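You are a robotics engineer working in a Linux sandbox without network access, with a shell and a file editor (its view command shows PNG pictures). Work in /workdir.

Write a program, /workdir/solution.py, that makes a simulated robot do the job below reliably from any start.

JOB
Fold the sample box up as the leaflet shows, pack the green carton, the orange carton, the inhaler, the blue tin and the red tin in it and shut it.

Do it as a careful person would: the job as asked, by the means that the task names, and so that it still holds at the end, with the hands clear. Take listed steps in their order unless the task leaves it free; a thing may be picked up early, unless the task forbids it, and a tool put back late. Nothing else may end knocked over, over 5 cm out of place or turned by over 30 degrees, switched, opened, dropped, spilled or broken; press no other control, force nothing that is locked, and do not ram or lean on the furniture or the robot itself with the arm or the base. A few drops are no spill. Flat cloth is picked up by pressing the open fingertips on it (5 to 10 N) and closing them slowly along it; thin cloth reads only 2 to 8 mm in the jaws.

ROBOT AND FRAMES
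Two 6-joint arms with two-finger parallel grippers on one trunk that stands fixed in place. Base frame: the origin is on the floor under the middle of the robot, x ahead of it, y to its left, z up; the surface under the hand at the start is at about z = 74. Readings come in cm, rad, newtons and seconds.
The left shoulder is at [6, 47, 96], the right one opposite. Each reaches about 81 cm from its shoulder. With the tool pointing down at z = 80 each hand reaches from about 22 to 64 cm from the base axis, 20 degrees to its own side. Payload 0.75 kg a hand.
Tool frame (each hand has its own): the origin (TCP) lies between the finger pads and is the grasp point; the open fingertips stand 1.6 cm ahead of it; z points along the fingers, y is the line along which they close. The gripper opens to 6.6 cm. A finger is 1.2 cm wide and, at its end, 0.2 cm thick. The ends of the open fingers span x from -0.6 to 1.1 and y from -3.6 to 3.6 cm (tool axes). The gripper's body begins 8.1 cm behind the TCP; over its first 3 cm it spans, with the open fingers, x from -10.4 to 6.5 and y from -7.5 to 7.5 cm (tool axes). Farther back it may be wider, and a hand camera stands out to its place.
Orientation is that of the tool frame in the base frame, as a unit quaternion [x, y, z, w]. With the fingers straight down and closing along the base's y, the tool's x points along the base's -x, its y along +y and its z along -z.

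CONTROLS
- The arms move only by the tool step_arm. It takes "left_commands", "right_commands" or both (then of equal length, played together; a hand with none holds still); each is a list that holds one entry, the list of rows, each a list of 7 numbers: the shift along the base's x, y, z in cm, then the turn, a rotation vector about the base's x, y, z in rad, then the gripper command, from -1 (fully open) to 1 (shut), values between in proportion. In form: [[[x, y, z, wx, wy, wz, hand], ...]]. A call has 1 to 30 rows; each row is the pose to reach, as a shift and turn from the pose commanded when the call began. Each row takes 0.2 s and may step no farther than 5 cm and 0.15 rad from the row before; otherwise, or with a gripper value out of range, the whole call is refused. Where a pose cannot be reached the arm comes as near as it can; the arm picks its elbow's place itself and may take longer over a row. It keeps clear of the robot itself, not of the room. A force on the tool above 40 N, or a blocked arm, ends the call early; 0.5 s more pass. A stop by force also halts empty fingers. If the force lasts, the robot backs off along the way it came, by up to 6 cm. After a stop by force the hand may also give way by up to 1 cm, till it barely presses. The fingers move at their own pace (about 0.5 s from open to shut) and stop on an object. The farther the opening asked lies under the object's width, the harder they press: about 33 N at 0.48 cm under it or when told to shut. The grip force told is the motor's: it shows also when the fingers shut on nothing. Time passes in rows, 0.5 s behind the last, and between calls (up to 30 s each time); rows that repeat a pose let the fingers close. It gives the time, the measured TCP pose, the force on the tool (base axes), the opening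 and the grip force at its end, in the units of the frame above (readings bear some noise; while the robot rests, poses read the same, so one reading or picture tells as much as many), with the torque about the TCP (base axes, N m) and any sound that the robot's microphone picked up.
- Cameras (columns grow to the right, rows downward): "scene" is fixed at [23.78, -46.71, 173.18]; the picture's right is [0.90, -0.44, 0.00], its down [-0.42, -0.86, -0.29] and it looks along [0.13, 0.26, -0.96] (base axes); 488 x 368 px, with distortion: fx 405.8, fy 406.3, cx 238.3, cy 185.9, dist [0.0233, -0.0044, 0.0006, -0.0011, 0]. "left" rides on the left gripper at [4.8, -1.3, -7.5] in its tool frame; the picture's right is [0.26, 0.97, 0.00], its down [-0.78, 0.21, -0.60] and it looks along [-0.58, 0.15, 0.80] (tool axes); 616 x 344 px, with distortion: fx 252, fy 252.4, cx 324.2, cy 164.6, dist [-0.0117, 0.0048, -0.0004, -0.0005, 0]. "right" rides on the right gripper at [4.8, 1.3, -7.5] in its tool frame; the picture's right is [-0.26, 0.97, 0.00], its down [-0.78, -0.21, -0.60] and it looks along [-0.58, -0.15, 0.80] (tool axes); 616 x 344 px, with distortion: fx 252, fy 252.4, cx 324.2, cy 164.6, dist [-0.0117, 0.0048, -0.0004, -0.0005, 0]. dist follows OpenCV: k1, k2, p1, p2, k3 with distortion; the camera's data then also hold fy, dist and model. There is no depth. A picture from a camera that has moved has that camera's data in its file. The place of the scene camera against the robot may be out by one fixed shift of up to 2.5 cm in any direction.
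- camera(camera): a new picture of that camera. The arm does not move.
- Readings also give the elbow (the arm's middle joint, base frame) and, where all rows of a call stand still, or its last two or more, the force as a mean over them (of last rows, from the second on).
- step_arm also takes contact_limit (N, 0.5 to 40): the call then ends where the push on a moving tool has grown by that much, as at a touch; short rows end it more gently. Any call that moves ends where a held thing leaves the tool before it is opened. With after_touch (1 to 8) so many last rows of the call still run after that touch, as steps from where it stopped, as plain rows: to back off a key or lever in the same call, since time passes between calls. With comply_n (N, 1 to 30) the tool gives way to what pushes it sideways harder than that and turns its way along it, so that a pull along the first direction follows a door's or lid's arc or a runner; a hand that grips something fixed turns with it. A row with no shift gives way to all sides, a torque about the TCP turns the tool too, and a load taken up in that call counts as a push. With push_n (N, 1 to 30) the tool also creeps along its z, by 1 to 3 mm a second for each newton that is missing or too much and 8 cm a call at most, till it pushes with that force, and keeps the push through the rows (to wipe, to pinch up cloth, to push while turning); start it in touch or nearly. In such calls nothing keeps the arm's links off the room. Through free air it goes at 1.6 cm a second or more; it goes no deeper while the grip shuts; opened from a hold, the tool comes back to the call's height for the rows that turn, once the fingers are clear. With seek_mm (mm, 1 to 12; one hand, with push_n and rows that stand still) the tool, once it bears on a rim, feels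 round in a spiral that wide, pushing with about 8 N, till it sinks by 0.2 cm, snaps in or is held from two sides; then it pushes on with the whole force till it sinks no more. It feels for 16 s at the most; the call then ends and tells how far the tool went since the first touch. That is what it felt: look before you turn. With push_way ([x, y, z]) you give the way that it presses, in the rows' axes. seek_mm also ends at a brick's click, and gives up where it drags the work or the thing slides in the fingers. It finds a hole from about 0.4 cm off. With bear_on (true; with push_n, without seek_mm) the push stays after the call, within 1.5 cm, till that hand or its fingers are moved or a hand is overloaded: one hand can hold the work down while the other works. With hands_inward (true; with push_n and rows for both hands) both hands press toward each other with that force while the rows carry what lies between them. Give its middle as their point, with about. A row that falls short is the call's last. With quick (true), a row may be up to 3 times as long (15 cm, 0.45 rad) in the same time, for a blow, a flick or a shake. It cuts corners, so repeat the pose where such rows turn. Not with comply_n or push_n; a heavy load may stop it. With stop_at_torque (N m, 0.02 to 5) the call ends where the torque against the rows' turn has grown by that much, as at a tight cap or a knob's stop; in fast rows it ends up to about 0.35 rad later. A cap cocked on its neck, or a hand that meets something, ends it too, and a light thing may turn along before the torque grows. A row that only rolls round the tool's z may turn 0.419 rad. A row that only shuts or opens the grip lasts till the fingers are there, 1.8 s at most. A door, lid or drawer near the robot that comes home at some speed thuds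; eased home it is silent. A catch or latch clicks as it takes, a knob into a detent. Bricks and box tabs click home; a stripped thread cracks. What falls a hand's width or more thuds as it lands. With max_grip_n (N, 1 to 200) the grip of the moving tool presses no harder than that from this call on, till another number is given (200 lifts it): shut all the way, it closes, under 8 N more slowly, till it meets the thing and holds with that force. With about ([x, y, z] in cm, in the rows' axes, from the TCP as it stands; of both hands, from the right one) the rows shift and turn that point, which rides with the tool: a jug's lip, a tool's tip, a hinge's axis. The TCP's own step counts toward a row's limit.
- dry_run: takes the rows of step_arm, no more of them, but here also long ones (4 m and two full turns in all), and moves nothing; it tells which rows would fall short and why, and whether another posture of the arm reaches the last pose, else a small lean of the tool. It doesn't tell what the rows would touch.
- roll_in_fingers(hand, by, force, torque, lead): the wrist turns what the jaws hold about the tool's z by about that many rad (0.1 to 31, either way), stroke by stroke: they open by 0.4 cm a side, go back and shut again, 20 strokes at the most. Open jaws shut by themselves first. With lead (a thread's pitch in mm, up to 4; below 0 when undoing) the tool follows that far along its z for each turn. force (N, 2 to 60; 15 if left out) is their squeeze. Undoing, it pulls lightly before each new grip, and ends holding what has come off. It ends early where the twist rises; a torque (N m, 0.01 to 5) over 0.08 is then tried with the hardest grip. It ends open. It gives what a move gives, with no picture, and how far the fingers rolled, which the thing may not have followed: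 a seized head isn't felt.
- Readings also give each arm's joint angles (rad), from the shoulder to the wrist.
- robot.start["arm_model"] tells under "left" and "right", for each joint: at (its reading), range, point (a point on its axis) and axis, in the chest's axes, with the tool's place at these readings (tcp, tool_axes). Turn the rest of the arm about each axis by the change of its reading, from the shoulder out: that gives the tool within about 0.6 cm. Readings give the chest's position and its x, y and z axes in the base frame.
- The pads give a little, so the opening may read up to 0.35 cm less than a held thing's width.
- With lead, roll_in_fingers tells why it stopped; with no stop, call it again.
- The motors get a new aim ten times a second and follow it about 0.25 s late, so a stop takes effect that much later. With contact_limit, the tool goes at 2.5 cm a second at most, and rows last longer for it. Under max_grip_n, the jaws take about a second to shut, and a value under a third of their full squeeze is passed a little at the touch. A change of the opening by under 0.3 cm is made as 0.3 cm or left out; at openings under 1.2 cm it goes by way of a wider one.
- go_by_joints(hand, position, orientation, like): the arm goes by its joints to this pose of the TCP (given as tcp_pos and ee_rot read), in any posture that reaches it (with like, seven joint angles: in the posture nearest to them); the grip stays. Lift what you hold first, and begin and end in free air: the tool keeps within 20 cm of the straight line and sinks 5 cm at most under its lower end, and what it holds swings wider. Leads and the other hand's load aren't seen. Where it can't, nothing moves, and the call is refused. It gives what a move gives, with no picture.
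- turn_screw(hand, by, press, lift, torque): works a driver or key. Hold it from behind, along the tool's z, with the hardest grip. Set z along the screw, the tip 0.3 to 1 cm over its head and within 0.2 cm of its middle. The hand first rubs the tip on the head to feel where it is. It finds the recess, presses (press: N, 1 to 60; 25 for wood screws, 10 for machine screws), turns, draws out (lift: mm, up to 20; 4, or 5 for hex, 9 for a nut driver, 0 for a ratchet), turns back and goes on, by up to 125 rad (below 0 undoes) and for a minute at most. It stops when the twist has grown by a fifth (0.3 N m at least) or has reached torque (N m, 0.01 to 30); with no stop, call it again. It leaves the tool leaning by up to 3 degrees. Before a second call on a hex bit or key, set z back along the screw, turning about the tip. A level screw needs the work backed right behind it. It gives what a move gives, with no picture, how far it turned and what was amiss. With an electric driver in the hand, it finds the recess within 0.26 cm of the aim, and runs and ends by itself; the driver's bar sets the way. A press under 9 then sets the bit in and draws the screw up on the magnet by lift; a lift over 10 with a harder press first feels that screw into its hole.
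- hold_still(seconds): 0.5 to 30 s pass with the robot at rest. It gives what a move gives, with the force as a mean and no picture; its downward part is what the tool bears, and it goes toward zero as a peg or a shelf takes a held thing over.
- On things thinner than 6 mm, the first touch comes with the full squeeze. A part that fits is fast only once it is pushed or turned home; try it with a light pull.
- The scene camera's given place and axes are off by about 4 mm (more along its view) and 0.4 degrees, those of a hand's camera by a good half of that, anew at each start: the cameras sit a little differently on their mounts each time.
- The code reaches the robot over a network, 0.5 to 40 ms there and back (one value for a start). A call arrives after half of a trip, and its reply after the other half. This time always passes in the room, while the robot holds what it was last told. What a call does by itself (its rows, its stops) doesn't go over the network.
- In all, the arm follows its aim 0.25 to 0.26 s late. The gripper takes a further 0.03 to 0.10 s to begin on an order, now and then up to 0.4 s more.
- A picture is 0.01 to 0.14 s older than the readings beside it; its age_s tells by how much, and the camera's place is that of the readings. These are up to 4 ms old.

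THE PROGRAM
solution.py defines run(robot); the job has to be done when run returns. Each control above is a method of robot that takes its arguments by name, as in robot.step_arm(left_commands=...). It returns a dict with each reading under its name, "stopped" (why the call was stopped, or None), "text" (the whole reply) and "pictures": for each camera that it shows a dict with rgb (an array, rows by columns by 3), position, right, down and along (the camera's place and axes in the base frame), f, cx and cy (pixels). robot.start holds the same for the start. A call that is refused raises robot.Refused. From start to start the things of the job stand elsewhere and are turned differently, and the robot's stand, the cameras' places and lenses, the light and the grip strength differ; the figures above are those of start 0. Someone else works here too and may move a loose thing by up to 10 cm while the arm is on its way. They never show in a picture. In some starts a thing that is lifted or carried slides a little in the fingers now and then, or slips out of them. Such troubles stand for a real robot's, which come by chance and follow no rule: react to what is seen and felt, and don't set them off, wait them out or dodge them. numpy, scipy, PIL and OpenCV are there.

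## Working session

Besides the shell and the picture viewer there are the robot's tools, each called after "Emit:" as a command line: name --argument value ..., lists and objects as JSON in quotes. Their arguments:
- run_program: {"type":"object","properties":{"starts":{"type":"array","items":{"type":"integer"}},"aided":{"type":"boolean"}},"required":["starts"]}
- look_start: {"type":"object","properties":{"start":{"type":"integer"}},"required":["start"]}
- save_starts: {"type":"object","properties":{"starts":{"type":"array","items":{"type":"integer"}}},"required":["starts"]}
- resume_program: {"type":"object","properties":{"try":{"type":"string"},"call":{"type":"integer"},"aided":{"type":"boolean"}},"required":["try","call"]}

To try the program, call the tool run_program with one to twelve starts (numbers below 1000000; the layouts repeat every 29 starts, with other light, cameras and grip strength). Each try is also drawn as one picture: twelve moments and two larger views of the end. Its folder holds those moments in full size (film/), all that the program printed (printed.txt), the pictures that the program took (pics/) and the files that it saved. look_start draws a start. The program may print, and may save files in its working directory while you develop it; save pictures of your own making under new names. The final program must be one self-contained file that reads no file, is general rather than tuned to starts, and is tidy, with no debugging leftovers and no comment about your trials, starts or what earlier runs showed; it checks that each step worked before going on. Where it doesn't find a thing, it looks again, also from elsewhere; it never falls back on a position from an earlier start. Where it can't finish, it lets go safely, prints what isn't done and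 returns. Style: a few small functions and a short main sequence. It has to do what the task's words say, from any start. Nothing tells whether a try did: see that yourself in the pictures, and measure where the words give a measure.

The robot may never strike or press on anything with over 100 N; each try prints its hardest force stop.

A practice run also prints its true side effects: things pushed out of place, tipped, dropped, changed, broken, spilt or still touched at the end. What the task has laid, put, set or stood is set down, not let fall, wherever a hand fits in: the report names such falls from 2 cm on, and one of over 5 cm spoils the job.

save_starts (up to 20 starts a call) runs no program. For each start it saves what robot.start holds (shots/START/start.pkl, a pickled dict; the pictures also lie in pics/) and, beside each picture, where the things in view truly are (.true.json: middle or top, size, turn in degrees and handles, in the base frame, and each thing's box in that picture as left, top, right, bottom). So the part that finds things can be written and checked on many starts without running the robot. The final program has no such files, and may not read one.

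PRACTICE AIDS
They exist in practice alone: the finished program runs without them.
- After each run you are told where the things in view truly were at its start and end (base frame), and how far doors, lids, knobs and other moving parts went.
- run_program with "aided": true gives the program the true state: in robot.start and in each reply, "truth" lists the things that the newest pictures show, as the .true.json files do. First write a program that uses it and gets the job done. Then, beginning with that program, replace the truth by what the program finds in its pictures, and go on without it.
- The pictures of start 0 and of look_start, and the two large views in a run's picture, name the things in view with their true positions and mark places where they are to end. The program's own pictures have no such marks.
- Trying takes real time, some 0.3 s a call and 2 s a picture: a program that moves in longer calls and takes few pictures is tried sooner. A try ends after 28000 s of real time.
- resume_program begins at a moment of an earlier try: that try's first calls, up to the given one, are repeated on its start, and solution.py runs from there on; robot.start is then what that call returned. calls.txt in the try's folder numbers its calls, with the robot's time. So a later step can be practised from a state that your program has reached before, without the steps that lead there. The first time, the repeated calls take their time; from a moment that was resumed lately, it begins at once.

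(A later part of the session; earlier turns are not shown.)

```bash
cd /workdir; ls; ls dev; cat dev/core.py
```

```text
dev
m.png
pics
runs
s0.png
shots
solution.py
start0
stats.py
stats2.py
stats3.py
D.pkl
D2.pkl
__pycache__
arm0.py
core.py
devkit.py
fold.py
kin.py
mock.py
rect.py
t1.py
t10.py
t11.py
t12.py
t13.py
t14.py
t2.py
t3.py
t4.py
t5.py
t6.py
t7.py
t8.py
t9.py
top.py
track.py
import cv2
import numpy as np
from numpy.linalg import inv, norm
from scipy.spatial.transform import Rotation

X, Y, Z = np.eye(3)
DEG = np.pi / 180
TABLE = 74.0


# ---------------------------------------------------------------- geometry

def rot(v):
    return cv2.Rodrigues(np.asarray(v, float))[0]


def rotvec(R):
    return Rotation.from_matrix(R).as_rotvec()


def pose(R=np.eye(3), p=(0, 0, 0)):
    T = np.eye(4)
    T[:3, :3], T[:3, 3] = R, p
    return T


def twist(d):
    return pose(rot(d[:3]), d[3:])


def at(T, p):
    return np.asarray(p, float) @ T[:3, :3].T + T[:3, 3]


def turn(axis, angle, point):
    """The motion that turns about a line."""
    R, point = rot(np.asarray(axis) * angle), np.asarray(point, float)
    return pose(R, point - R @ point)


def shift(*p):
    return pose(p=p)


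def unit(v):
    return np.asarray(v, float) / norm(v)


def between(A, B, f):
    return pose(rot(rotvec(B[:3, :3] @ A[:3, :3].T) * f) @ A[:3, :3], A[:3, 3] + (B[:3, 3] - A[:3, 3]) * f)


def fractions(count):
    count = max(1, int(np.ceil(count)))
    return np.arange(1, count + 1) / count


# ---------------------------------------------------------------- arm kinematics (sign: right 1, left -1)

LIMITS = np.array([[-3.05, 3.05], [-1.81, 1.22], [0.035, 3.1], [-3.05, 3.05], [-1.83, 2.19], [-3.05, 3.05]])
LINKS = ((0, 0, 0), (6, 0, 30), (0, 0, 30), (0, 0, 0), (0, 0, 0), (0, 0, 19.97))
MOUNT = {'right': twist([-0.448, -0.582, 1.759, 4.8, 1.3, -7.5]), 'left': twist([-0.544, -0.418, 1.264, 4.8, -1.3, -7.5])}
SIGN = {'right': 1, 'left': -1}


def chain(sign, q):
    """The frames behind each joint; the last is the tool's."""
    T, frames = shift(6, -47 * sign, 96), []
    for axis, angle, link in zip((Z * sign, Y, Y, Z * sign, Y, Z * sign), q, LINKS):
        R = rot(axis * angle)
        T = T @ pose(R, R @ link)
        frames.append(T)
    return frames


def fk(sign, q):
    return chain(sign, q)[-1]


def ik(sign, T):
    """Joint angles, elbow up. Beyond its reach the arm is taken as stretched."""
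    w = T[:3, 3] - LINKS[5][2] * T[:3, 2] - (6, -47 * sign, 96)
    upper, bend = np.hypot(6, 30), np.arctan2(6, 30)
    elbow = np.arccos(np.clip((w @ w - upper ** 2 - 900) / (60 * upper), -1, 1))
    lift = np.arctan2(np.hypot(w[0], w[1]), w[2]) - np.arctan2(30 * np.sin(elbow), upper + 30 * np.cos(elbow))
    waist = np.arctan2(w[1], w[0])
    M = (rot(Z * waist) @ rot(Y * (lift + elbow))).T @ T[:3, :3]
    roll, pitch, spin = np.arctan2(M[1, 2], M[0, 2]), np.arccos(np.clip(M[2, 2], -1, 1)), np.arctan2(M[2, 1], -M[2, 0])
    return np.array([waist * sign, lift - bend, elbow + bend, roll * sign, pitch, spin * sign])


# ---------------------------------------------------------------- the box: u across, v toward the front wall, z up

CARD = 0.3


def _panels():
    """name: (parent, point on the crease, crease axis, outline of the flat blank)"""
    def both(*pts):
        return list(pts) + [(-u, v) for u, v in pts[::-1]]
    P = {'base': (None, (0, 0), X, both((9.15, -7.16), (9.15, 7.16))),
         'front': ('base', (0, 7.16), X, both((9.3, 7.16), (9.3, 12.06))),
         'top': ('front', (0, 12.06), X, both((8.86, 12.06), (8.86, 12.74))),
         'inner': ('top', (0, 12.74), X, both((8.86, 12.74), (8.57, 17.43))),
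         'back': ('base', (0, -7.16), -X, both((9.15, -12.04), (9.15, -7.16))),
         'lid': ('back', (0, -12.04), -X, both((8.68, -25.36), (8.68, -12.04))),
         'flap': ('lid', (0, -25.36), -X, both((7.0, -29.35), (8.17, -25.36)))}
    for s, n in ((1, 'far '), (-1, 'near ')):
        def one(*pts):
            return [(s * u, v) for u, v in pts][::s]
        P[n + 'side'] = ('base', (s * 9.15, 0), -s * Y, one((9.15, -6.83), (14.02, -6.83), (14.02, 6.83), (9.15, 6.83)))
        P[n + 'front ear'] = (n + 'side', (0, 6.83), X,
                              one((9.45, 6.83), (13.83, 6.83), (13.83, 10.8), (12.83, 12.79), (9.45, 12.79)))
        P[n + 'back ear'] = (n + 'side', (0, -6.83), -X,
                             one((9.45, -12.49), (12.83, -12.49), (13.83, -10.5), (13.83, -6.83), (9.45, -6.83)))
        P[n + 'wing'] = ('lid', (s * 8.68, 0), -s * Y, one((8.68, -24.65), (12.74, -23.07), (12.74, -17.2), (11.69, -15.15),
                                                          (10.42, -13.51), (9.6, -13.0), (8.68, -12.75)))
        P[n + 'tab'] = ('inner', (0, 17.43), X, one((3.35, 17.41), (6.75, 17.41), (6.65, 17.73), (3.45, 17.73)))
    return P


PANELS = _panels()
NAMES = list(PANELS)
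OUTLINE, STEP, LINE = range(3)


def panel_frames(angles):
    """For each panel, the motion from the flat blank (its mid-plane at z = 0) into the box frame."""
    F = []
    for (parent, point, axis, _), angle in zip(PANELS.values(), angles):
        F.append(F[NAMES.index(parent)] @ turn(axis, angle, (*point, 0)) if parent else shift(0, 0, CARD / 2))
    return np.array(F)


class Edges:
    """Points along the card's edges, creases and slots, and the faces that hide them."""

    def __init__(self):
        self.faces, rows = [], []
        self.moved_by = np.zeros((len(NAMES), len(NAMES)))
        for k, (name, (parent, point, axis, outline)) in enumerate(PANELS.items()):
            if parent:
                self.moved_by[k] = self.moved_by[NAMES.index(parent)]
                self.moved_by[k, k] = 1
            A = np.c_[np.array(outline), np.zeros(len(outline))]
            D = np.roll(A, -1, 0) - A
            N = np.cross(D / norm(D, axis=1)[:, None], Z)
            self.faces.append((np.r_[N, [Z, -Z]], np.r_[(N * A).sum(1), CARD / 2, CARD / 2]))
            for a, d, n in zip(A, D, N):
                crease = parent not in (None, 'front', 'top', 'inner') and abs(n @ axis) + abs((a - (*point, 0)) @ n) < 0.01
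                count = max(1, int(norm(d) / 0.6))
                rows += [[k, *(a + d * (i + 0.5) / count + Z * up * CARD / 2), *unit(d), *n, up, crease and up > 0]
                         for i in range(count) for up in (1, -1)]
        rows += [[0, s * u, 6.45, 0.05, *X, *Y, 1, 2] for s in (1, -1) for u in np.linspace(3.8, 6.3, 5)]
        rows = np.array(rows)
        self.panel, self.point, self.along, self.out = rows[:, 0].astype(int), rows[:, 1:4], rows[:, 4:7], rows[:, 7:10]
        self.up, self.crease, self.slot = rows[:, 10], rows[:, 11] == 1, rows[:, 11] == 2

    def cast(self, F, eye, rays):
        depth = np.full(len(rays), np.inf)
        for T, (N, offset) in zip(F, self.faces):
            N = N @ T[:3, :3].T
            slope = rays @ N.T + 1e-12
            t = (offset - N @ (eye - T[:3, 3])) / slope
            enter, leave = np.where(slope < 0, t, 0).max(1), np.where(slope > 0, t, np.inf).min(1)
            depth = np.where(enter < leave, np.minimum(depth, enter), depth)
        return depth

    def visible(self, pic, C, angles):
        """The edges that a camera at C (box frame) sees: pixels, normals, kinds, widths and Jacobians."""
        F = panel_frames(angles)
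        R = F[self.panel, :3, :3]
        P, along, out = (np.einsum('nij,nj->ni', R, v) for v in (self.point, self.along, self.out))
        P += F[self.panel, :3, 3]
        eye, face = C[:3, 3], R[:, :, 2] * self.up[:, None]
        view = P - eye
        a, b, dist = (face * view).sum(1), (out * view).sum(1), norm(view, axis=1)
        line = (self.crease & (np.abs(angles[self.panel]) < 0.15) | self.slot) & (a < 0)
        q = view @ C[:3, :3]
        px = pixels(pic, q)
        i = np.flatnonzero((line | (a * b < 0) & ~self.slot) & (q[:, 2] > 2) & inside(pic, px, 4))
        i = i[self.cast(F, eye, view[i] / dist[i, None]) > dist[i] - np.where(self.slot[i], 0.35, 0.05)]
        side = np.cross(along[i], view[i])
        slant = norm(side, axis=1)
        side *= (np.sign(((out + face)[i] * side).sum(1)) / slant)[:, None]
        tangent, across, outward = (pixels(pic, q[i] + 0.05 * v @ C[:3, :3]) - px[i] for v in (along[i], out[i], side))
        n = tangent[:, ::-1] * (-1, 1)
        n *= (np.sign((n * outward).sum(1)) / norm(n, axis=1))[:, None]
        behind = np.array([self.cast(F, eye, view[i] / dist[i, None] + side * off)
                           for off in (1 / pic['f'], 3 / pic['f'] + 0.4 / dist[i, None])])
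        step = (behind > dist[i] + 0.8).all(0) & np.isfinite(behind[0])
        kind = np.select([line[i], np.isinf(behind).all(0), step], [LINE, OUTLINE, STEP], -1)
        width = np.where(kind == LINE, np.maximum(1, np.abs((across * n).sum(1)) * 2.9), 1)
        keep = (kind >= 0) & (slant > 0.25 * dist[i])
        i, n = i[keep], n[keep]
        g = pic['f'] / q[i, 2:] * np.c_[n, -(n * q[i, :2]).sum(1) / q[i, 2]]
        axes = np.array([T[:3, :3] @ p[2] for T, p in zip(F, PANELS.values())])
        points = np.array([at(T, (*p[1], 0)) for T, p in zip(F, PANELS.values())])
        by_angle = np.einsum('nkj,nj->nk', np.cross(axes, P[i, None] - points), g @ C[:3, :3].T) * self.moved_by[self.panel[i]]
        return px[i], n, kind[keep], width[keep], np.c_[np.cross(g, q[i]), -g], by_angle, self.panel[i]


EDGES = Edges()


# ---------------------------------------------------------------- pictures

def pixels(pic, q):
    x, y = q[..., 0] / q[..., 2], q[..., 1] / q[..., 2]
    k1, k2, p1, p2 = pic.get('dist', np.zeros(4))[:4]
    r = np.minimum(x * x + y * y, 4)
    d = 1 + k1 * r + k2 * r * r
    return np.stack([pic['f'] * (x * d + 2 * p1 * x * y + p2 * (r + 2 * x * x)) + pic['cx'],
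                     pic.get('fy', pic['f']) * (y * d + p1 * (r + 2 * y * y) + 2 * p2 * x * y) + pic['cy']], -1)


def inside(pic, px, margin):
    return ((px > margin) & (px < np.array(pic['rgb'].shape[1::-1]) - 1 - margin)).all(-1)


def given_pose(pic):
    u, _, v = np.linalg.svd(np.array([pic['right'], pic['down'], pic['along']]).T)
    return pose(u @ v, pic['position'])


def channels(pic):
    """Brownness, brightness and a mask of the robot's dark parts."""
    im = cv2.GaussianBlur(pic['rgb'].astype(np.float32), (0, 0), 0.8) + 6
    brown, top = np.log(im[..., 0] / im[..., 2]), im.max(2)
    dark = ((top < 85) & (brown < 0.3) | (top < 40)).astype(np.uint8)
    dark = cv2.dilate(cv2.morphologyEx(dark, cv2.MORPH_OPEN, np.ones((5, 5))), np.ones((7, 7)))
    return np.dstack([brown, np.log(im.mean(2)), dark]).astype(np.float32)


def match(img, px, n, kind, width, reach):
    """Search along each normal. Gives the offset, whether an edge was found, and whether the place is in view."""
    s = np.arange(-reach - 4, reach + 4.01, 0.5)
    profile = 0
    for o in (-1.5, 0, 1.5):
        m = (px[:, None] + (n[:, None] * s[:, None] + n[:, None, ::-1] * (-o, o)) * width[:, None, None]).astype(np.float32)
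        profile = profile + cv2.remap(img, m[..., 0], m[..., 1], cv2.INTER_LINEAR, borderValue=(0, 0, 9)) / 3

    def tap(channel, *offsets):
        return np.array([profile[:, 8 + k:len(s) - 8 + k, channel] for k in offsets])
    flanks = tap(1, -7, 7)
    e = np.choose(kind[:, None], [(tap(0, -3, -2) - tap(0, 2, 3)).mean(0) / 0.1, np.abs(tap(1, -2) - tap(1, 2))[0] / 0.06,
                                  ((flanks.min(0) + flanks.mean(0)) / 2 - tap(1, 0)[0]) / 0.035])
    hidden, s = tap(2, -3, 0, 3).sum(0) > 0.01, s[8:-8]
    peak = (e >= np.roll(e, 1, 1)) & (e > np.roll(e, -1, 1)) & (e > 1) & ~hidden
    score = peak * np.minimum(e, 3) * np.exp(-0.85 * (s / reach) ** 2)
    j, r = score[:, 1:-1].argmax(1) + 1, np.arange(len(px))
    a, b, c = e[r, j - 1], e[r, j], e[r, j + 1]
    seen = ~hidden[:, len(s) // 2]
    return (s[j] + 0.25 * np.clip((a - c) / np.minimum(a - 2 * b + c, -1e-6), -1, 1)) * width, (score[r, j] > 0) & seen, seen


# ---------------------------------------------------------------- what is known: calibration, box pose, crease angles

class Belief:
    """A Kalman filter over joint offsets, camera mounts, the box's pose and its crease angles."""
    JOINTS = {'right': slice(0, 6), 'left': slice(12, 18)}
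    CAMERA = {'right': slice(6, 12), 'left': slice(18, 24), 'scene': slice(24, 30)}
    BOX, ANGLES = slice(30, 36), slice(36, 36 + len(NAMES))

    def __init__(self):
        arm = np.r_[np.array([1, 0.6, 0.6, 2, 1.5, 2.5]) * DEG, [0.3 * DEG] * 3, [0.3] * 3]
        sd = np.r_[arm, arm, [0.5 * DEG] * 3, [1.5] * 3, np.full(6 + len(NAMES), 1e-4)]
        self.x, self.P = np.zeros(len(sd)), np.diag(sd ** 2)

    def reset(self, index, value, sd):
        self.P[index, :] = self.P[:, index] = 0
        self.x[index], self.P[index, index] = value, sd ** 2

    def place(self, x, y, yaw, sd, sd_yaw):
        for k, (value, s) in enumerate(((0, 1e-4), (0, 1e-4), (yaw, sd_yaw), (x, sd), (y, sd), (TABLE, 1e-3))):
            self.reset(self.BOX.start + k, value, s)

    def nudged(self, sd, sd_yaw):
        """The box may have slid on the table."""
        k = self.BOX.start + np.arange(2, 5)
        self.P[k, k] += np.array([sd_yaw * DEG, sd, sd]) ** 2

    def expect(self, name, degrees, sd):
        self.reset(self.ANGLES.start + NAMES.index(name), degrees * DEG, sd * DEG)

    def angle(self, name):
        return self.x[self.ANGLES][NAMES.index(name)] / DEG

    def doubt(self, name):
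        return np.sqrt(np.diag(self.P)[self.ANGLES][NAMES.index(name)]) / DEG

    def box(self, x=None):
        b = (self.x if x is None else x)[self.BOX]
        return pose(rot(Z * b[2]) @ rot((b[0], b[1], 0)), b[3:])

    def panel(self, name):
        return panel_frames(self.x[self.ANGLES])[NAMES.index(name)]

    def camera(self, name, pic, x=None):
        """Where the camera that took this picture truly was."""
        x = self.x if x is None else x
        C = given_pose(pic)
        if name in SIGN:
            read = C @ inv(MOUNT[name])
            q = ik(SIGN[name], read)
            C = fk(SIGN[name], q + x[self.JOINTS[name]]) @ inv(fk(SIGN[name], q)) @ C
        return C @ twist(x[self.CAMERA[name]])

    def fit(self, name, pic, reaches):
        """Fit the box to a picture. Gives the new state, its covariance, and how well the edges were met."""
        img, size = channels(pic), len(self.x)
        play = np.repeat([0.08 * DEG, 0.04] if name in SIGN else [0.01 * DEG, 0.01], 3)
        W = np.diag(np.r_[np.zeros(size), play ** -2.])
        W[:size, :size] = inv(self.P)
        x0 = np.r_[self.x, np.zeros(6)]

        def view(x):
            return inv(self.box(x)) @ self.camera(name, pic, x) @ twist(x[size:])
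        x, back = x0.copy(), inv(view(x0))
        A = np.zeros((6, len(x)))
        for k in np.r_[self.JOINTS.get(name, []), self.CAMERA[name], self.BOX, size:size + 6].astype(int):
            D = back @ view(x0 + 1e-5 * (np.arange(len(x)) == k))
            A[:, k] = np.array([D[2, 1], D[0, 2], D[1, 0], *D[:3, 3]]) / 1e-5
        for reach in reaches:
            px, n, kind, width, by_camera, by_angle, panel = EDGES.visible(pic, view(x), x[self.ANGLES])
            if len(px) < 5:
                return None
            offset, found, seen = match(img, px, n, kind, width, reach)
            J = by_camera @ A
            J[:, self.ANGLES] = by_angle
            dx = np.zeros(len(x))
            for k in range(5):
                sd = max(0.7, reach / (2 + k)) * np.sqrt(width)
                w = (found & ((kind == OUTLINE) | (reach <= 10))) / (1 + ((offset - J @ dx) / sd) ** 2) ** 2 / (4 * sd ** 2)
                H = J.T @ (J * w[:, None]) + W
                dx = np.linalg.solve(H, J.T @ (w * offset) - W @ (x - x0))
            x += dx
        met = found & (np.abs(offset - J @ dx) < 1.5 * np.sqrt(width))
        return dict(x=x[:size], P=inv(H)[:size, :size], px=px, kind=kind, met=met, seen=seen, panel=panel)

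    def update(self, name, pic, reaches=(14, 10, 7, 4, 3, 3)):
        f = self.fit(name, pic, reaches)
        if f:
            self.x, self.P = f['x'], (f['P'] + f['P'].T) / 2
        return f


# ---------------------------------------------------------------- moving

OPEN, TIP = 6.6, np.array([0.2, 0, 1.6])
SAG = np.array([0.145, 0.145, 0.145, 0.6, 0.45, 0.6]) * DEG     # a joint's give, for each N m of the arm's weight
SOFT = np.array([0.19, 0.19, 0.19, 0.6, 0.5, 0.6]) * DEG        # and for each N m of a push
STICK = np.array([0.13, 0.22, 0.25, 0.2, 0.24, 0.19]) * DEG     # what friction holds back without load
RUB = np.array([0.05, 0.09, 0.055, 0.1, 0.1, 0.1]) * DEG        # and for each N m


def loads(sign, q, push, finger):
    """The joints' torques from the arm's weight, and from a push of the fingertip that lies `finger` along y."""
    F = [shift(6, -47 * sign, 96)] + chain(sign, q)
    p = np.array([T[:3, 3] for T in F])
    axes = np.array([T[:3, :3] @ axis for T, axis in zip(F, (Z * sign, Y, Y, Z * sign, Y, Z * sign))])

    def torques(last, point, force):
        return (axes * np.cross(point - p[:6], force)).sum(1) * (np.arange(6) <= last) / 100
    weight = torques(1, p[1:3].mean(0), -7.8 * Z) + torques(2, p[2:4].mean(0), -7.8 * Z) + torques(5, at(F[6], -11 * Z), -8.3 * Z)
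    return weight, torques(5, at(F[6], TIP + finger * Y), -push)


class Arm:
    """Moves the true tool along poses, leading each joint by what its give and its friction hold back."""

    def __init__(self, robot, belief, side):
        self.robot, self.belief, self.side, self.sign = robot, belief, side, SIGN[side]
        self.reading, self.width = robot.start, robot.start[side + '_gripper_width']
        self.wanted, self.drag, self.push = self.joints(), np.zeros(6), np.zeros(3)
        self.aim = fk(self.sign, self.wanted - SAG * loads(self.sign, self.wanted, self.push, 0)[0])

    def joints(self):
        return np.delete(self.reading[self.side + '_joint angles'], 2)

    def offsets(self):
        return self.belief.x[Belief.JOINTS[self.side]]

    def pose(self):
        return fk(self.sign, self.joints() + self.offsets())

    @property
    def goal(self):
        return fk(self.sign, self.wanted + self.offsets())

    def opening(self):
        return self.reading[self.side + '_gripper_width']

    def move(self, *stops, speed=12, push=(0, 0, 0), finger=0, free=False, rest=0, **options):
        """Go through the stops: poses, openings, or (pose, opening). Gives False if the robot stopped short."""
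        rows, A, w0, drag, pushed, push = [], self.goal, self.width, self.drag, self.push, np.array(push, float)
        q0 = self.joints() if free else self.wanted
        for stop in stops:
            B, w1 = stop if isinstance(stop, tuple) else (A, stop) if np.isscalar(stop) else (stop, w0)
            d, r = B[:3, 3] - A[:3, 3], rotvec(B[:3, :3] @ A[:3, :3].T)
            for f in fractions(max(norm(d) / (0.2 * speed), norm(r) / min(0.13, 0.02 * speed), norm(push - pushed) / 10)):
                q = ik(self.sign, between(A, B, f)) - self.offsets()
                weight, load = loads(self.sign, q, pushed + (push - pushed) * f, finger)
                lead = -SOFT * load if push.any() else q - q0
                drag, q0 = np.clip(drag + lead / (0.1 * DEG), -1, 1), q
                aim = fk(self.sign, q - SAG * weight - SOFT * load + drag * (STICK + RUB * np.abs(weight)))
                last = rows[-1][0] if rows else self.aim
                far = max(norm(aim[:3, 3] - last[:3, 3]) / 4.8, norm(rotvec(aim[:3, :3] @ last[:3, :3].T)) / 0.14)
                rows += [(between(last, aim, g), w0 + (w1 - w0) * f, q, drag) for g in fractions(far)]
            A, w0, pushed = B, w1, push
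        rows += rows[-1:] * rest
        for i in range(0, len(rows), 30):
            part = rows[i:i + 30]
            commands = [[*(T[:3, 3] - self.aim[:3, 3]), *rotvec(T[:3, :3] @ self.aim[:3, :3].T),
                         float(np.clip(1 - 2 * w / OPEN, -1, 1))] for T, w, _, _ in part]
            self.reading = self.robot.step_arm(**{self.side + '_commands': [commands]}, **options)
            (self.aim, self.width, self.wanted, self.drag), self.push = part[-1], push
            if self.reading['stopped'] or 'out of reach' in self.reading['text']:
                self.wanted, self.push = self.joints(), np.zeros(3)
                sag = 0 if self.reading['stopped'] else SAG * loads(self.sign, self.wanted, self.push, 0)[0]
                self.aim = fk(self.sign, self.wanted - sag)
                return False
        if free:
            read, meant = fk(self.sign, self.joints()), fk(self.sign, self.wanted)
            self.aim = pose(self.aim[:3, :3] @ rot(0.35 * rotvec(meant[:3, :3].T @ read[:3, :3])),
                            self.aim[:3, 3] + 0.35 * np.clip(read[:3, 3] - meant[:3, 3], -0.8, 0.8))
        return True

    def settle(self, tolerance=0.12):
        """In free air: correct till the tool is where it is meant to be."""
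        for _ in range(4):
            if norm(self.pose()[:3, 3] - self.goal[:3, 3]) < tolerance:
                break
            self.move(self.goal, free=True)
```

```bash
cd /workdir; cat dev/fold.py; cat dev/devkit.py; cat solution.py; cat dev/mock.py
```

```text
from devkit import *
import sys
def crease(name, along):
    """Frame on the table at a flat panel's crease: x outward, y along the crease."""
    _, point, axis, _ = PANELS[name]
    out=np.cross(axis,Z)*-1
    return pose(np.array([out,np.cross(Z,out),Z]).T, np.array([*point,0.])+np.abs(axis)*along)
class W:
    def __init__(s,robot,ck):
        sys.stdout=open('log.txt','w',buffering=1)
        s.d=d=Dev(robot,ck); s.R,s.L=d.R,d.L; s.tr=Track(d); s.tr(); s.robot=d.robot; s.old={}
    def st(s,a,label,C=np.eye(4)):
        s.tr(); Bi=inv(s.d.b.box()@C); T=Bi@a.pose(); w=a.opening()/2
        f=lambda p:'(%.1f %.1f %.1f)'%tuple(p)
        t=truth(s.robot); head,_,tail=t.partition('|'); new=dict(x.split('=') for x in tail.split())
        ch=' '.join('%s=%.0f'%(k,float(v)) for k,v in new.items() if abs(float(v)-float(s.old.get(k,0)))>0.9); s.old.update({k:v for k,v in new.items() if abs(float(v)-float(s.old.get(k,0)))>0.9})
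        print(s.robot.n,'t%.0f'%s.robot.last.get('t',0),label,f(at(T,TIP-Y*w)),f(at(T,TIP+Y*w)),'w%.2f g%.0f'%(a.opening(),a.reading[a.side+'_grip_force']),'F(%.0f %.0f %.0f)'%tuple(Bi[:3,:3]@a.reading[a.side+'_wrist_force']),head.replace('box ','').replace(' tilt 0',''),ch)
    def ang(s,n):
        if os.getcwd()=='/tmp/mock': s.old[n]=s.old.get(n,-35)+35; return s.old[n]
        for cam in ('right','scene','left',None):
            try: return tang(s.robot,n)
            except IndexError: s.pic(cam)
    def pic(s,cam='left',label=''): s.d.look(cam,label,fit=False)
def S(C,side,phi,w,u,z=0.3):
    y=np.array([np.cos(phi*DEG),0,np.sin(phi*DEG)])
    return C@tool((y[2],0,-y[0]),-y*side,(u,0,z),side*w/2)
def pick_side(R,f):
    def cost(side):
        q=np.array([ik(R.sign,T) for T in f(side)])
        return np.abs(q[:,5]).max()+0.3*abs(q[0,5]-R.joints()[5])
    return min((1,-1),key=cost)
def travel(R,T,w,z=83):
    """Up, over and down to a place above T, rolling the way the wrist can."""
    A=R.goal; up=lambda T:pose(T[:3,:3],(*T[:2,3],max(T[2,3],z+1.6)))
    qa,qb=ik(R.sign,up(A)),ik(R.sign,up(T))
    R.move(up(A),*[(fk(R.sign,qa+(qb-qa)*f),w) for f in (1/3,2/3,1)],(T,w),free=True,speed=20)
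def lift(k,name,along,L,goal=80,top=148,angle=None,zt=81):
    R=k.R; C0=crease(name,along); P=-21*Z
    angle=angle or (lambda:k.ang(name))
    side=pick_side(R,lambda s:[S(k.tr()@C0,s,p,6.6,0) for p in (0,45)])
    for n in range(6):
        th=angle()
        if th>goal: break
        C=k.tr()@C0; edge=L*np.cos(th*DEG)+0.15*np.sin(th*DEG); a=min(4.6,5.85-edge)
        if n==0: travel(R,S(C,side,-2,6.6,-a,2.5),6.6,zt)
        R.move((S(C,side,-2,6.6,-a,1.3),6.6),free=True); R.move(S(C,side,-2,6.6,-a),speed=5); k.st(R,'touch',C0)
        if th<26:
            w=edge+a
            R.move(S(C,side,-2,6.6,-a),(S(C,side,-2,w,-a),0),S(C,side,42,w-0.4,-a-0.2),speed=7,push=P,finger=side*w/2,rest=8,max_grip_n=12); k.st(R,'stroke',C0)
            w=R.opening(); u=at(inv(C)@R.pose(),TIP+Y*side*w/2)[0]
            R.move((S(C,side,40,w,u),w+0.4),(S(C,side,5,6.6,u),6.6),push=P/2,finger=side*3,max_grip_n=200)
        else:
            r=min(2.8,0.75*a); end=top if a>3.3 else 133
            def on(t):
                v=np.array([r*np.cos(t*DEG)+0.15*np.sin(t*DEG)+a,r*np.sin(t*DEG)-0.15*np.cos(t*DEG)-0.15]); w=norm(v)
                return S(C,side,np.arctan2(v[1],v[0])/DEG,w,-a),w
            way=[on(t) for t in np.linspace(60,end,7)]
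            R.move(S(C,side,-2,6.6,-a),*way,speed=7,push=P,finger=side*1.5,rest=15); k.st(R,'fourbar',C0)
            R.move(way[3],way[0],(S(C,side,5,6.6,-a),6.6),push=P/2,finger=side*2)
            u=-a
        R.move(S(C,side,0,6.6,u,1.5)); k.st(R,'open',C0)
def ear(k,name,thp=38,D=7.35,r=4.0,start=-25,end=102):
    R=k.R; su=1 if 'far' in name else -1; sv=1 if 'front' in name else -1
    def polar(th,r): return np.array([su*(9.15-r*np.sin(th*DEG)),sv*(6.83+r*np.cos(th*DEG)),0])
    Pv=polar(thp,D); B=k.tr()
    def T(side,th,z=0.3,w=None):
        v=polar(th,r)-Pv; w=w or min(6.6,norm(v))
        return S(B@pose(rot(Z*np.arctan2(v[1],v[0])),Pv),side,5,w,0,z),w
    side=pick_side(R,lambda s:[T(s,t)[0] for t in (start,end)])
    travel(R,T(side,start,6.5,6.6)[0],6.6,81)
    R.move(T(side,start,1.3,6.6),free=True); R.move(T(side,start,0.3,6.6),speed=5); k.st(R,'touch')
    way=[T(side,t) for t in np.linspace(start,end,12)]; P=-20*Z
    R.move(T(side,start,0.3,6.6),*way[:6],push=P,finger=side*2.3); k.st(R,'half')
    R.move(*way[6:],push=P,finger=side*2.3,rest=12); k.st(R,'swept')
    k.pic()
    R.move(*way[-2:-7:-1],push=P/2,finger=side*2.3); k.st(R,'back')
    R.move(shift(0,0,6.5)@R.goal); k.st(R,'up')
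import pickle, os, time
from core import *
np.set_printoptions(precision=2,suppress=True,linewidth=170)
TRUE={'front':'front wall','top':'wall top','inner':'inner wall','back':'back wall','lid':'lid','flap':'lid flap'}
for a,b in (('far','left'),('near','right')):
    TRUE.update({a+' side':b+' side',a+' front ear':b+' front ear',a+' back ear':b+' back ear',a+' wing':b+' lid wing'})
SHORT={n:''.join(w[0] for w in n.split()).upper() if ' ' in n else n for n in TRUE}
class Proxy:
    def __init__(s,robot,n=0): s._r=robot; s.n=n; s.start=robot.start; s.Refused=robot.Refused; s.last=robot.start; s.log=[]; s.pics=[]; s.before=lambda:None
    def __getattr__(s,name):
        f=getattr(s._r,name)
        def call(**kw):
            s.before(); r=f(**kw); s.n+=1; s.last=r
            if name=='camera': s.pics.append((s.n,kw['camera'],r['pictures'][kw['camera']],r.get('truth')))
            else:
                s.log.append((s.n,name,kw,{k:v for k,v in r.items() if k!='pictures'}))
                ex=[l for l in r['text'].split('\n') if 'reach' in l or not l.startswith(('left','right','chest','t:','stop'))]
                if r.get('stopped') or ex: print('  !',s.n,(r.get('stopped') or '')[:80],ex)
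            return r
        return call
def truth(robot):
    T={t['name'].replace('sample box ',''):t for t in robot.last.get('truth') or []}
    b=T.get('sample box'); s=''
    if b: s='box %s %s tilt %s | '%(b['centre'],round((b['yaw']+360)%360-180),b['tilt'])
    return s+' '.join('%s=%.1f'%(SHORT[n],T[m]['now']) for n,m in TRUE.items() if m in T and abs(T[m]['now'])>0.25)
def believed(b):
    x=b.x[b.BOX]
    return 'box [%.1f %.1f] %.1f | '%(x[3],x[4],x[2]/DEG)+' '.join('%s=%d~%d'%(SHORT[n],round(b.angle(n)),b.doubt(n)) for n in TRUE if abs(b.angle(n))>0.25)
def draw(pic,f,sc=1,label=''):
    im=cv2.resize(np.ascontiguousarray(pic['rgb'][:,:,::-1]),None,fx=sc,fy=sc,interpolation=cv2.INTER_CUBIC)
    if f:
        for p,t,ok,s in zip(f['px'],f['kind'],f['met'],f['seen']):
            if s: cv2.circle(im,tuple(((p+0.5)*sc-0.5).round().astype(int)),1,((0,255,0),(255,255,0),(0,255,255))[t] if ok else (0,0,255),-1)
    cv2.putText(im,label,(4,16),0,0.55,(255,0,255),2)
    return im
def grid(ims,n):
    ims=list(ims); h=max(i.shape[0] for i in ims); w=max(i.shape[1] for i in ims)
    ims=[cv2.copyMakeBorder(i,0,h-i.shape[0],0,w-i.shape[1],0) for i in ims]
    while len(ims)%n: ims.append(ims[0]*0)
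    return np.vstack([np.hstack(ims[i:i+n]) for i in range(0,len(ims),n)])
class Dev:
    def __init__(s,robot,ck=None):
        s.robot=Proxy(robot); s.b=Belief(); s.ims=[]
        s.R=Arm(s.robot,s.b,'right'); s.L=Arm(s.robot,s.b,'left')
        s.snaps={}; s.robot.before=s.snap; s.K=None
        if ck:
            d=pickle.load(open('/workdir/runs/'+(ck if ck.endswith('pkl') else ck+'/snaps.pkl'),'rb'))
            if 'n' not in d:
                s.snaps=d; d=min(d.values(),key=lambda v:abs(v['t']-robot.start['t'])); print('resumed at',d['n'])
                s.snaps={k:v for k,v in s.snaps.items() if k<=d['n']}
            s.robot.n=d['n']; s.b.x,s.b.P=d['x'].copy(),d['P'].copy(); s.K=d.get('K')
            s.R.__dict__.update(d['R']); s.L.__dict__.update(d['L'])
    def snap(s):
        f=lambda a:{k:({q:w for q,w in v.items() if q not in('pictures','truth','text','arm_model')} if k=='reading' else v) for k,v in a.__dict__.items() if k not in('robot','belief')}
        s.snaps[s.robot.n]=dict(n=s.robot.n,t=s.robot.last.get('t',-99),x=s.b.x.copy(),P=s.b.P.astype(np.float64).copy(),R=f(s.R),L=f(s.L),K=s.K)
    def ck(s,name):
        f=lambda a:{k:v for k,v in a.__dict__.items() if k not in('robot','belief')}
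        pickle.dump(dict(n=s.robot.n,x=s.b.x,P=s.b.P,R=f(s.R),L=f(s.L)),open(name+'.pkl','wb')); print('CK',name,s.robot.n)
    def look(s,name,label='',fit=True,**kw):
        pic=s.robot.camera(camera=name)['pictures'][name]
        f=s.b.update(name,pic,**kw) if fit else None
        s.ims.append(draw(pic,f,label='%d %s'%(s.robot.n,label)))
        if fit: print('look',s.robot.n,name,label,*(('met %d/%d'%(f['met'].sum(),f['seen'].sum()),believed(s.b)) if f else ()),'|| TRUE',truth(s.robot))
    def state(s,a,label=''):
        Bi=inv(s.b.box()); T=a.pose()
        print('  ',s.robot.n,label,a.side[0],'tip',at(Bi@T,(0,0,1.6)),'err',Bi[:3,:3]@(T[:3,3]-a.goal[:3,3]),'rot',Bi[:3,:3]@rotvec(T[:3,:3]@a.goal[:3,:3].T)/DEG,'w',a.opening(),'gf',a.reading[a.side+'_grip_force'],'F',Bi[:3,:3]@a.reading[a.side+'_wrist_force'],'|',truth(s.robot))
    def end(s,n=3):
        if s.ims: cv2.imwrite('views.png',grid(s.ims,n))
        pickle.dump((s.robot.log,s.robot.pics),open('log.pkl','wb'))
        s.snap(); pickle.dump(s.snaps,open('snaps.pkl','wb'))
DOWN=np.diag([-1.,1,-1])
def reach_ok(a,T,m=0.08):
    q=ik(a.sign,T)
    return q[2]>0.45 and np.all(q>LIMITS[:,0]+m) and np.all(q<LIMITS[:,1]-m) and abs(q[3])<1.8 and q[4]>0.3
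def calibrate(d,NR=8,NL=6):
    rng=np.random.default_rng(1); R,L=d.R,d.L
    box=[t for t in d.robot.start['truth'] if t['name']=='sample box'][0]; c=np.array(box['centre'])
    d.b.place(c[0],c[1],((box['yaw']+360)%360-180)*DEG,0.3,DEG)
    L.move(pose(DOWN,(32,32,105)),free=True)
    for a,N in ((R,NR),(L,NL)):
        n=0
        for it in range(20000):
            if n>=N: break
            tilt=rng.uniform(-0.6,0.6,2) if a is R else rng.uniform(-0.9,0.9,2)
            Rm=rot([*tilt,0])@rot(Z*rng.uniform(-1.7,1.7))@DOWN
            look=Rm@np.array([-0.42,-0.15*a.sign,0.9])
            if look[2]>-0.7: continue
            cam=c+[*rng.uniform(-6,6,2),0]+(Y*5 if a is L else 0)-look*rng.uniform(22,28)
            p=cam-Rm@np.array([4.8,1.3*a.sign,-7.5]); T=pose(Rm,p); wr=p-20*Rm[:,2]
            if p[2]<82 or p[0]<26 or p[0]>42 or wr[0]>45 or wr[0]<22 or not reach_ok(a,T): continue
            w=rotvec(Rm@a.goal[:3,:3].T)
            if n and not 0.6<norm(w)<1.4: continue
            if not all(reach_ok(a,pose(rot(w*f)@a.goal[:3,:3],a.goal[:3,3]*(1-f)+p*f)) for f in (0.25,0.5,0.75)): continue
            a.move(T,free=True); err(d,a); d.look(a.side,reaches=(22,22,14,14,8,4,3,3)); n+=1
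        a.move(pose(DOWN,(32,-35*a.sign,98)),free=True)
    d.look('scene',reaches=(16,12,8,4,3,3)); print(d.b.x[:30]); d.ims=[]
def tool(z,y,tip,offset=0):
    """The tool pose whose fingers point along z and close along y, with the point `offset` along y from the tips' middle at tip."""
    z=unit(z); y=unit(np.asarray(y,float)-z*(z@y)); R=np.array([np.cross(y,z),y,z]).T
    return pose(R,np.asarray(tip,float)-R@(TIP+Y*offset))
def tips(d,a):
    T=inv(d.b.box())@a.pose(); w=a.opening()/2
    return at(T,TIP-Y*w),at(T,TIP+Y*w)
def watch(d,a,eye,target):
    look=unit(np.array(target,float)-eye); right=unit(np.cross(look,Z)); C=pose(np.array([right,np.cross(look,right),look]).T,eye)
    best=None
    for spin in np.arange(0,360,10)*DEG:
        T=C@pose(rot(Z*spin))@inv(MOUNT[a.side])
        if reach_ok(a,T) and (best is None or T[2,2]<best[2,2]): best=T
    return best
def st(d,a,label=''):
    Bi=inv(d.b.box()); T=a.pose()
    print(d.robot.n,label,a.side[0],'tips',*tips(d,a),'w',a.opening(),'gf',a.reading[a.side+'_grip_force'],'F',(Bi[:3,:3]@a.reading[a.side+'_wrist_force']).round(),'|',truth(d.robot))
def lean(a,p,deg):
    """Finger direction leaning from the arm's shoulder toward p."""
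    h=unit(np.r_[np.asarray(p)[:2]-(6,-47*a.sign),0])
    return h*np.sin(deg*DEG)-Z*np.cos(deg*DEG), np.cross(Z,h)

def err(d,a,label=''):
    T=a.pose(); print(d.robot.n,label,a.side[0],'err',T[:3,3]-a.goal[:3,3],(rotvec(T[:3,:3]@a.goal[:3,:3].T)/DEG).round(1),'dq',(a.joints()-a.wanted)/DEG)
def tbox(robot):
    b=[t for t in robot.last['truth'] if t['name']=='sample box'][0]
    ax=[t for t in robot.last['truth'] if t['name'] in('sample box front wall','sample box back wall','sample box left side','sample box right side')]
    yaw=(b['yaw']-180)*DEG
    if ax:
        a=np.arctan2(ax[0]['axis'][1],ax[0]['axis'][0]); yaw+=(a-yaw+np.pi/4)%(np.pi/2)-np.pi/4
    return pose(rot(Z*yaw),(*b['centre'][:2],74))
def tang(robot,n):
    return [t['now'] for t in robot.last['truth'] if t['name']=='sample box '+TRUE[n]][0]
class Track:
    def __init__(s,d):
        if d.K is None: d.K=d.b.box()@inv(tbox(d.robot))
        s.d=d; s.K=d.K
    def __call__(s):
        B=s.K@tbox(s.d.robot); s.d.b.x[32:35]=np.arctan2(B[1,0],B[0,0]),B[0,3],B[1,3]; return s.d.b.box()
import sys; sys.path.insert(0,'/workdir/dev')
from fold import *
def drag(k,dx,dy=0):
    B=k.tr(); side=1
    travel(k.R,S(B,side,0,6.6,-3.3,1.3),6.6,81); k.R.move(S(B,side,0,6.6,-3.3),speed=5)
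    k.R.move(S(B,side,0,6.6,-3.3),shift(dx,dy,0)@S(B,side,0,6.6,-3.3),push=-10*Z); k.R.move(shift(0,0,2)@k.R.goal); k.st(k.R,'dragged')
def run(robot):
    k=W(robot,'027_start5'); k.pic()
    try:
        lift(k,'far side',0,4.87); k.pic()
        drag(k,37.5-k.tr()[0,3])
        lift(k,'near side',0,4.87); k.pic()
        for n in ('near front ear','far front ear','far back ear','near back ear'): ear(k,n)
        k.pic()
    finally: k.d.end()
"""python dev/mock.py RUN CALL: run solution.py against a kinematic stand-in, to catch errors and unreachable poses."""
import sys,os,pickle,runpy,copy; sys.path.insert(0,'/workdir/dev')
from core import *
out=sys.stdout
class Mock:
    class Refused(Exception): pass
    def __init__(s,run,call):
        log,pics=pickle.load(open(f'/workdir/runs/{run}/log.pkl','rb')); s.pics=pics
        r=min(log,key=lambda e:abs(e[0]-call))[3]; s.r=copy.deepcopy(r); s.start=copy.deepcopy(r); s.aim={}; s.n=call
        sn=pickle.load(open(f'/workdir/runs/{run}/snaps.pkl','rb')); d=min(sn.values(),key=lambda v:abs(v['t']-r['t']))
        s.aim={'right':d['R']['aim'],'left':d['L']['aim']}
    def step_arm(s,**kw):
        s.n+=1
        for side in SIGN:
            if not kw.get(side+'_commands'): continue
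            rows=kw.get(side+'_commands')
            if not rows: continue
            rows=np.array(rows[0]); assert len(rows)<=30; A=s.aim[side]; prev=np.zeros(7); bad=None
            for w in rows:
                if norm(w[:3]-prev[:3])>5 or norm(rotvec(rot(w[3:6])@rot(prev[3:6]).T))>0.15: raise s.Refused('far')
                prev=w; T=pose(rot(w[3:6])@A[:3,:3],A[:3,3]+w[:3]); q=ik(SIGN[side],T)
                if q[2]<0.3 or (q<LIMITS[:,0]).any() or (q>LIMITS[:,1]).any() or q[4]<0.15: bad=q
            if bad is not None: print('call',s.n,side,'LIMIT',bad.round(2),file=out)
            s.aim[side]=T; q=q+SAG*loads(SIGN[side],q,np.zeros(3),0)[0]
            s.r[side+'_joint angles']=list(np.insert(q,2,0)); s.r[side+'_gripper_width']=round(max(0.2,(1-w[6])*3.3),2)
        s.r['t']+=0.5+0.2*len(rows); s.r['stopped']=None; s.r['text']=''
        return copy.deepcopy(s.r)
    def hold_still(s,seconds): s.n+=1; s.r['t']+=seconds; return copy.deepcopy(s.r)
    def camera(s,camera):
        s.n+=1; return dict(pictures={camera:s.pics[-1][2]},truth=s.r.get('truth'),text='')
os.makedirs('/tmp/mock',exist_ok=True); m=Mock(sys.argv[1],int(sys.argv[2])); os.chdir('/tmp/mock')
runpy.run_path('/workdir/solution.py')['run'](m); print('mock ok; calls',m.n,'t',round(m.r['t']),file=out)
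```

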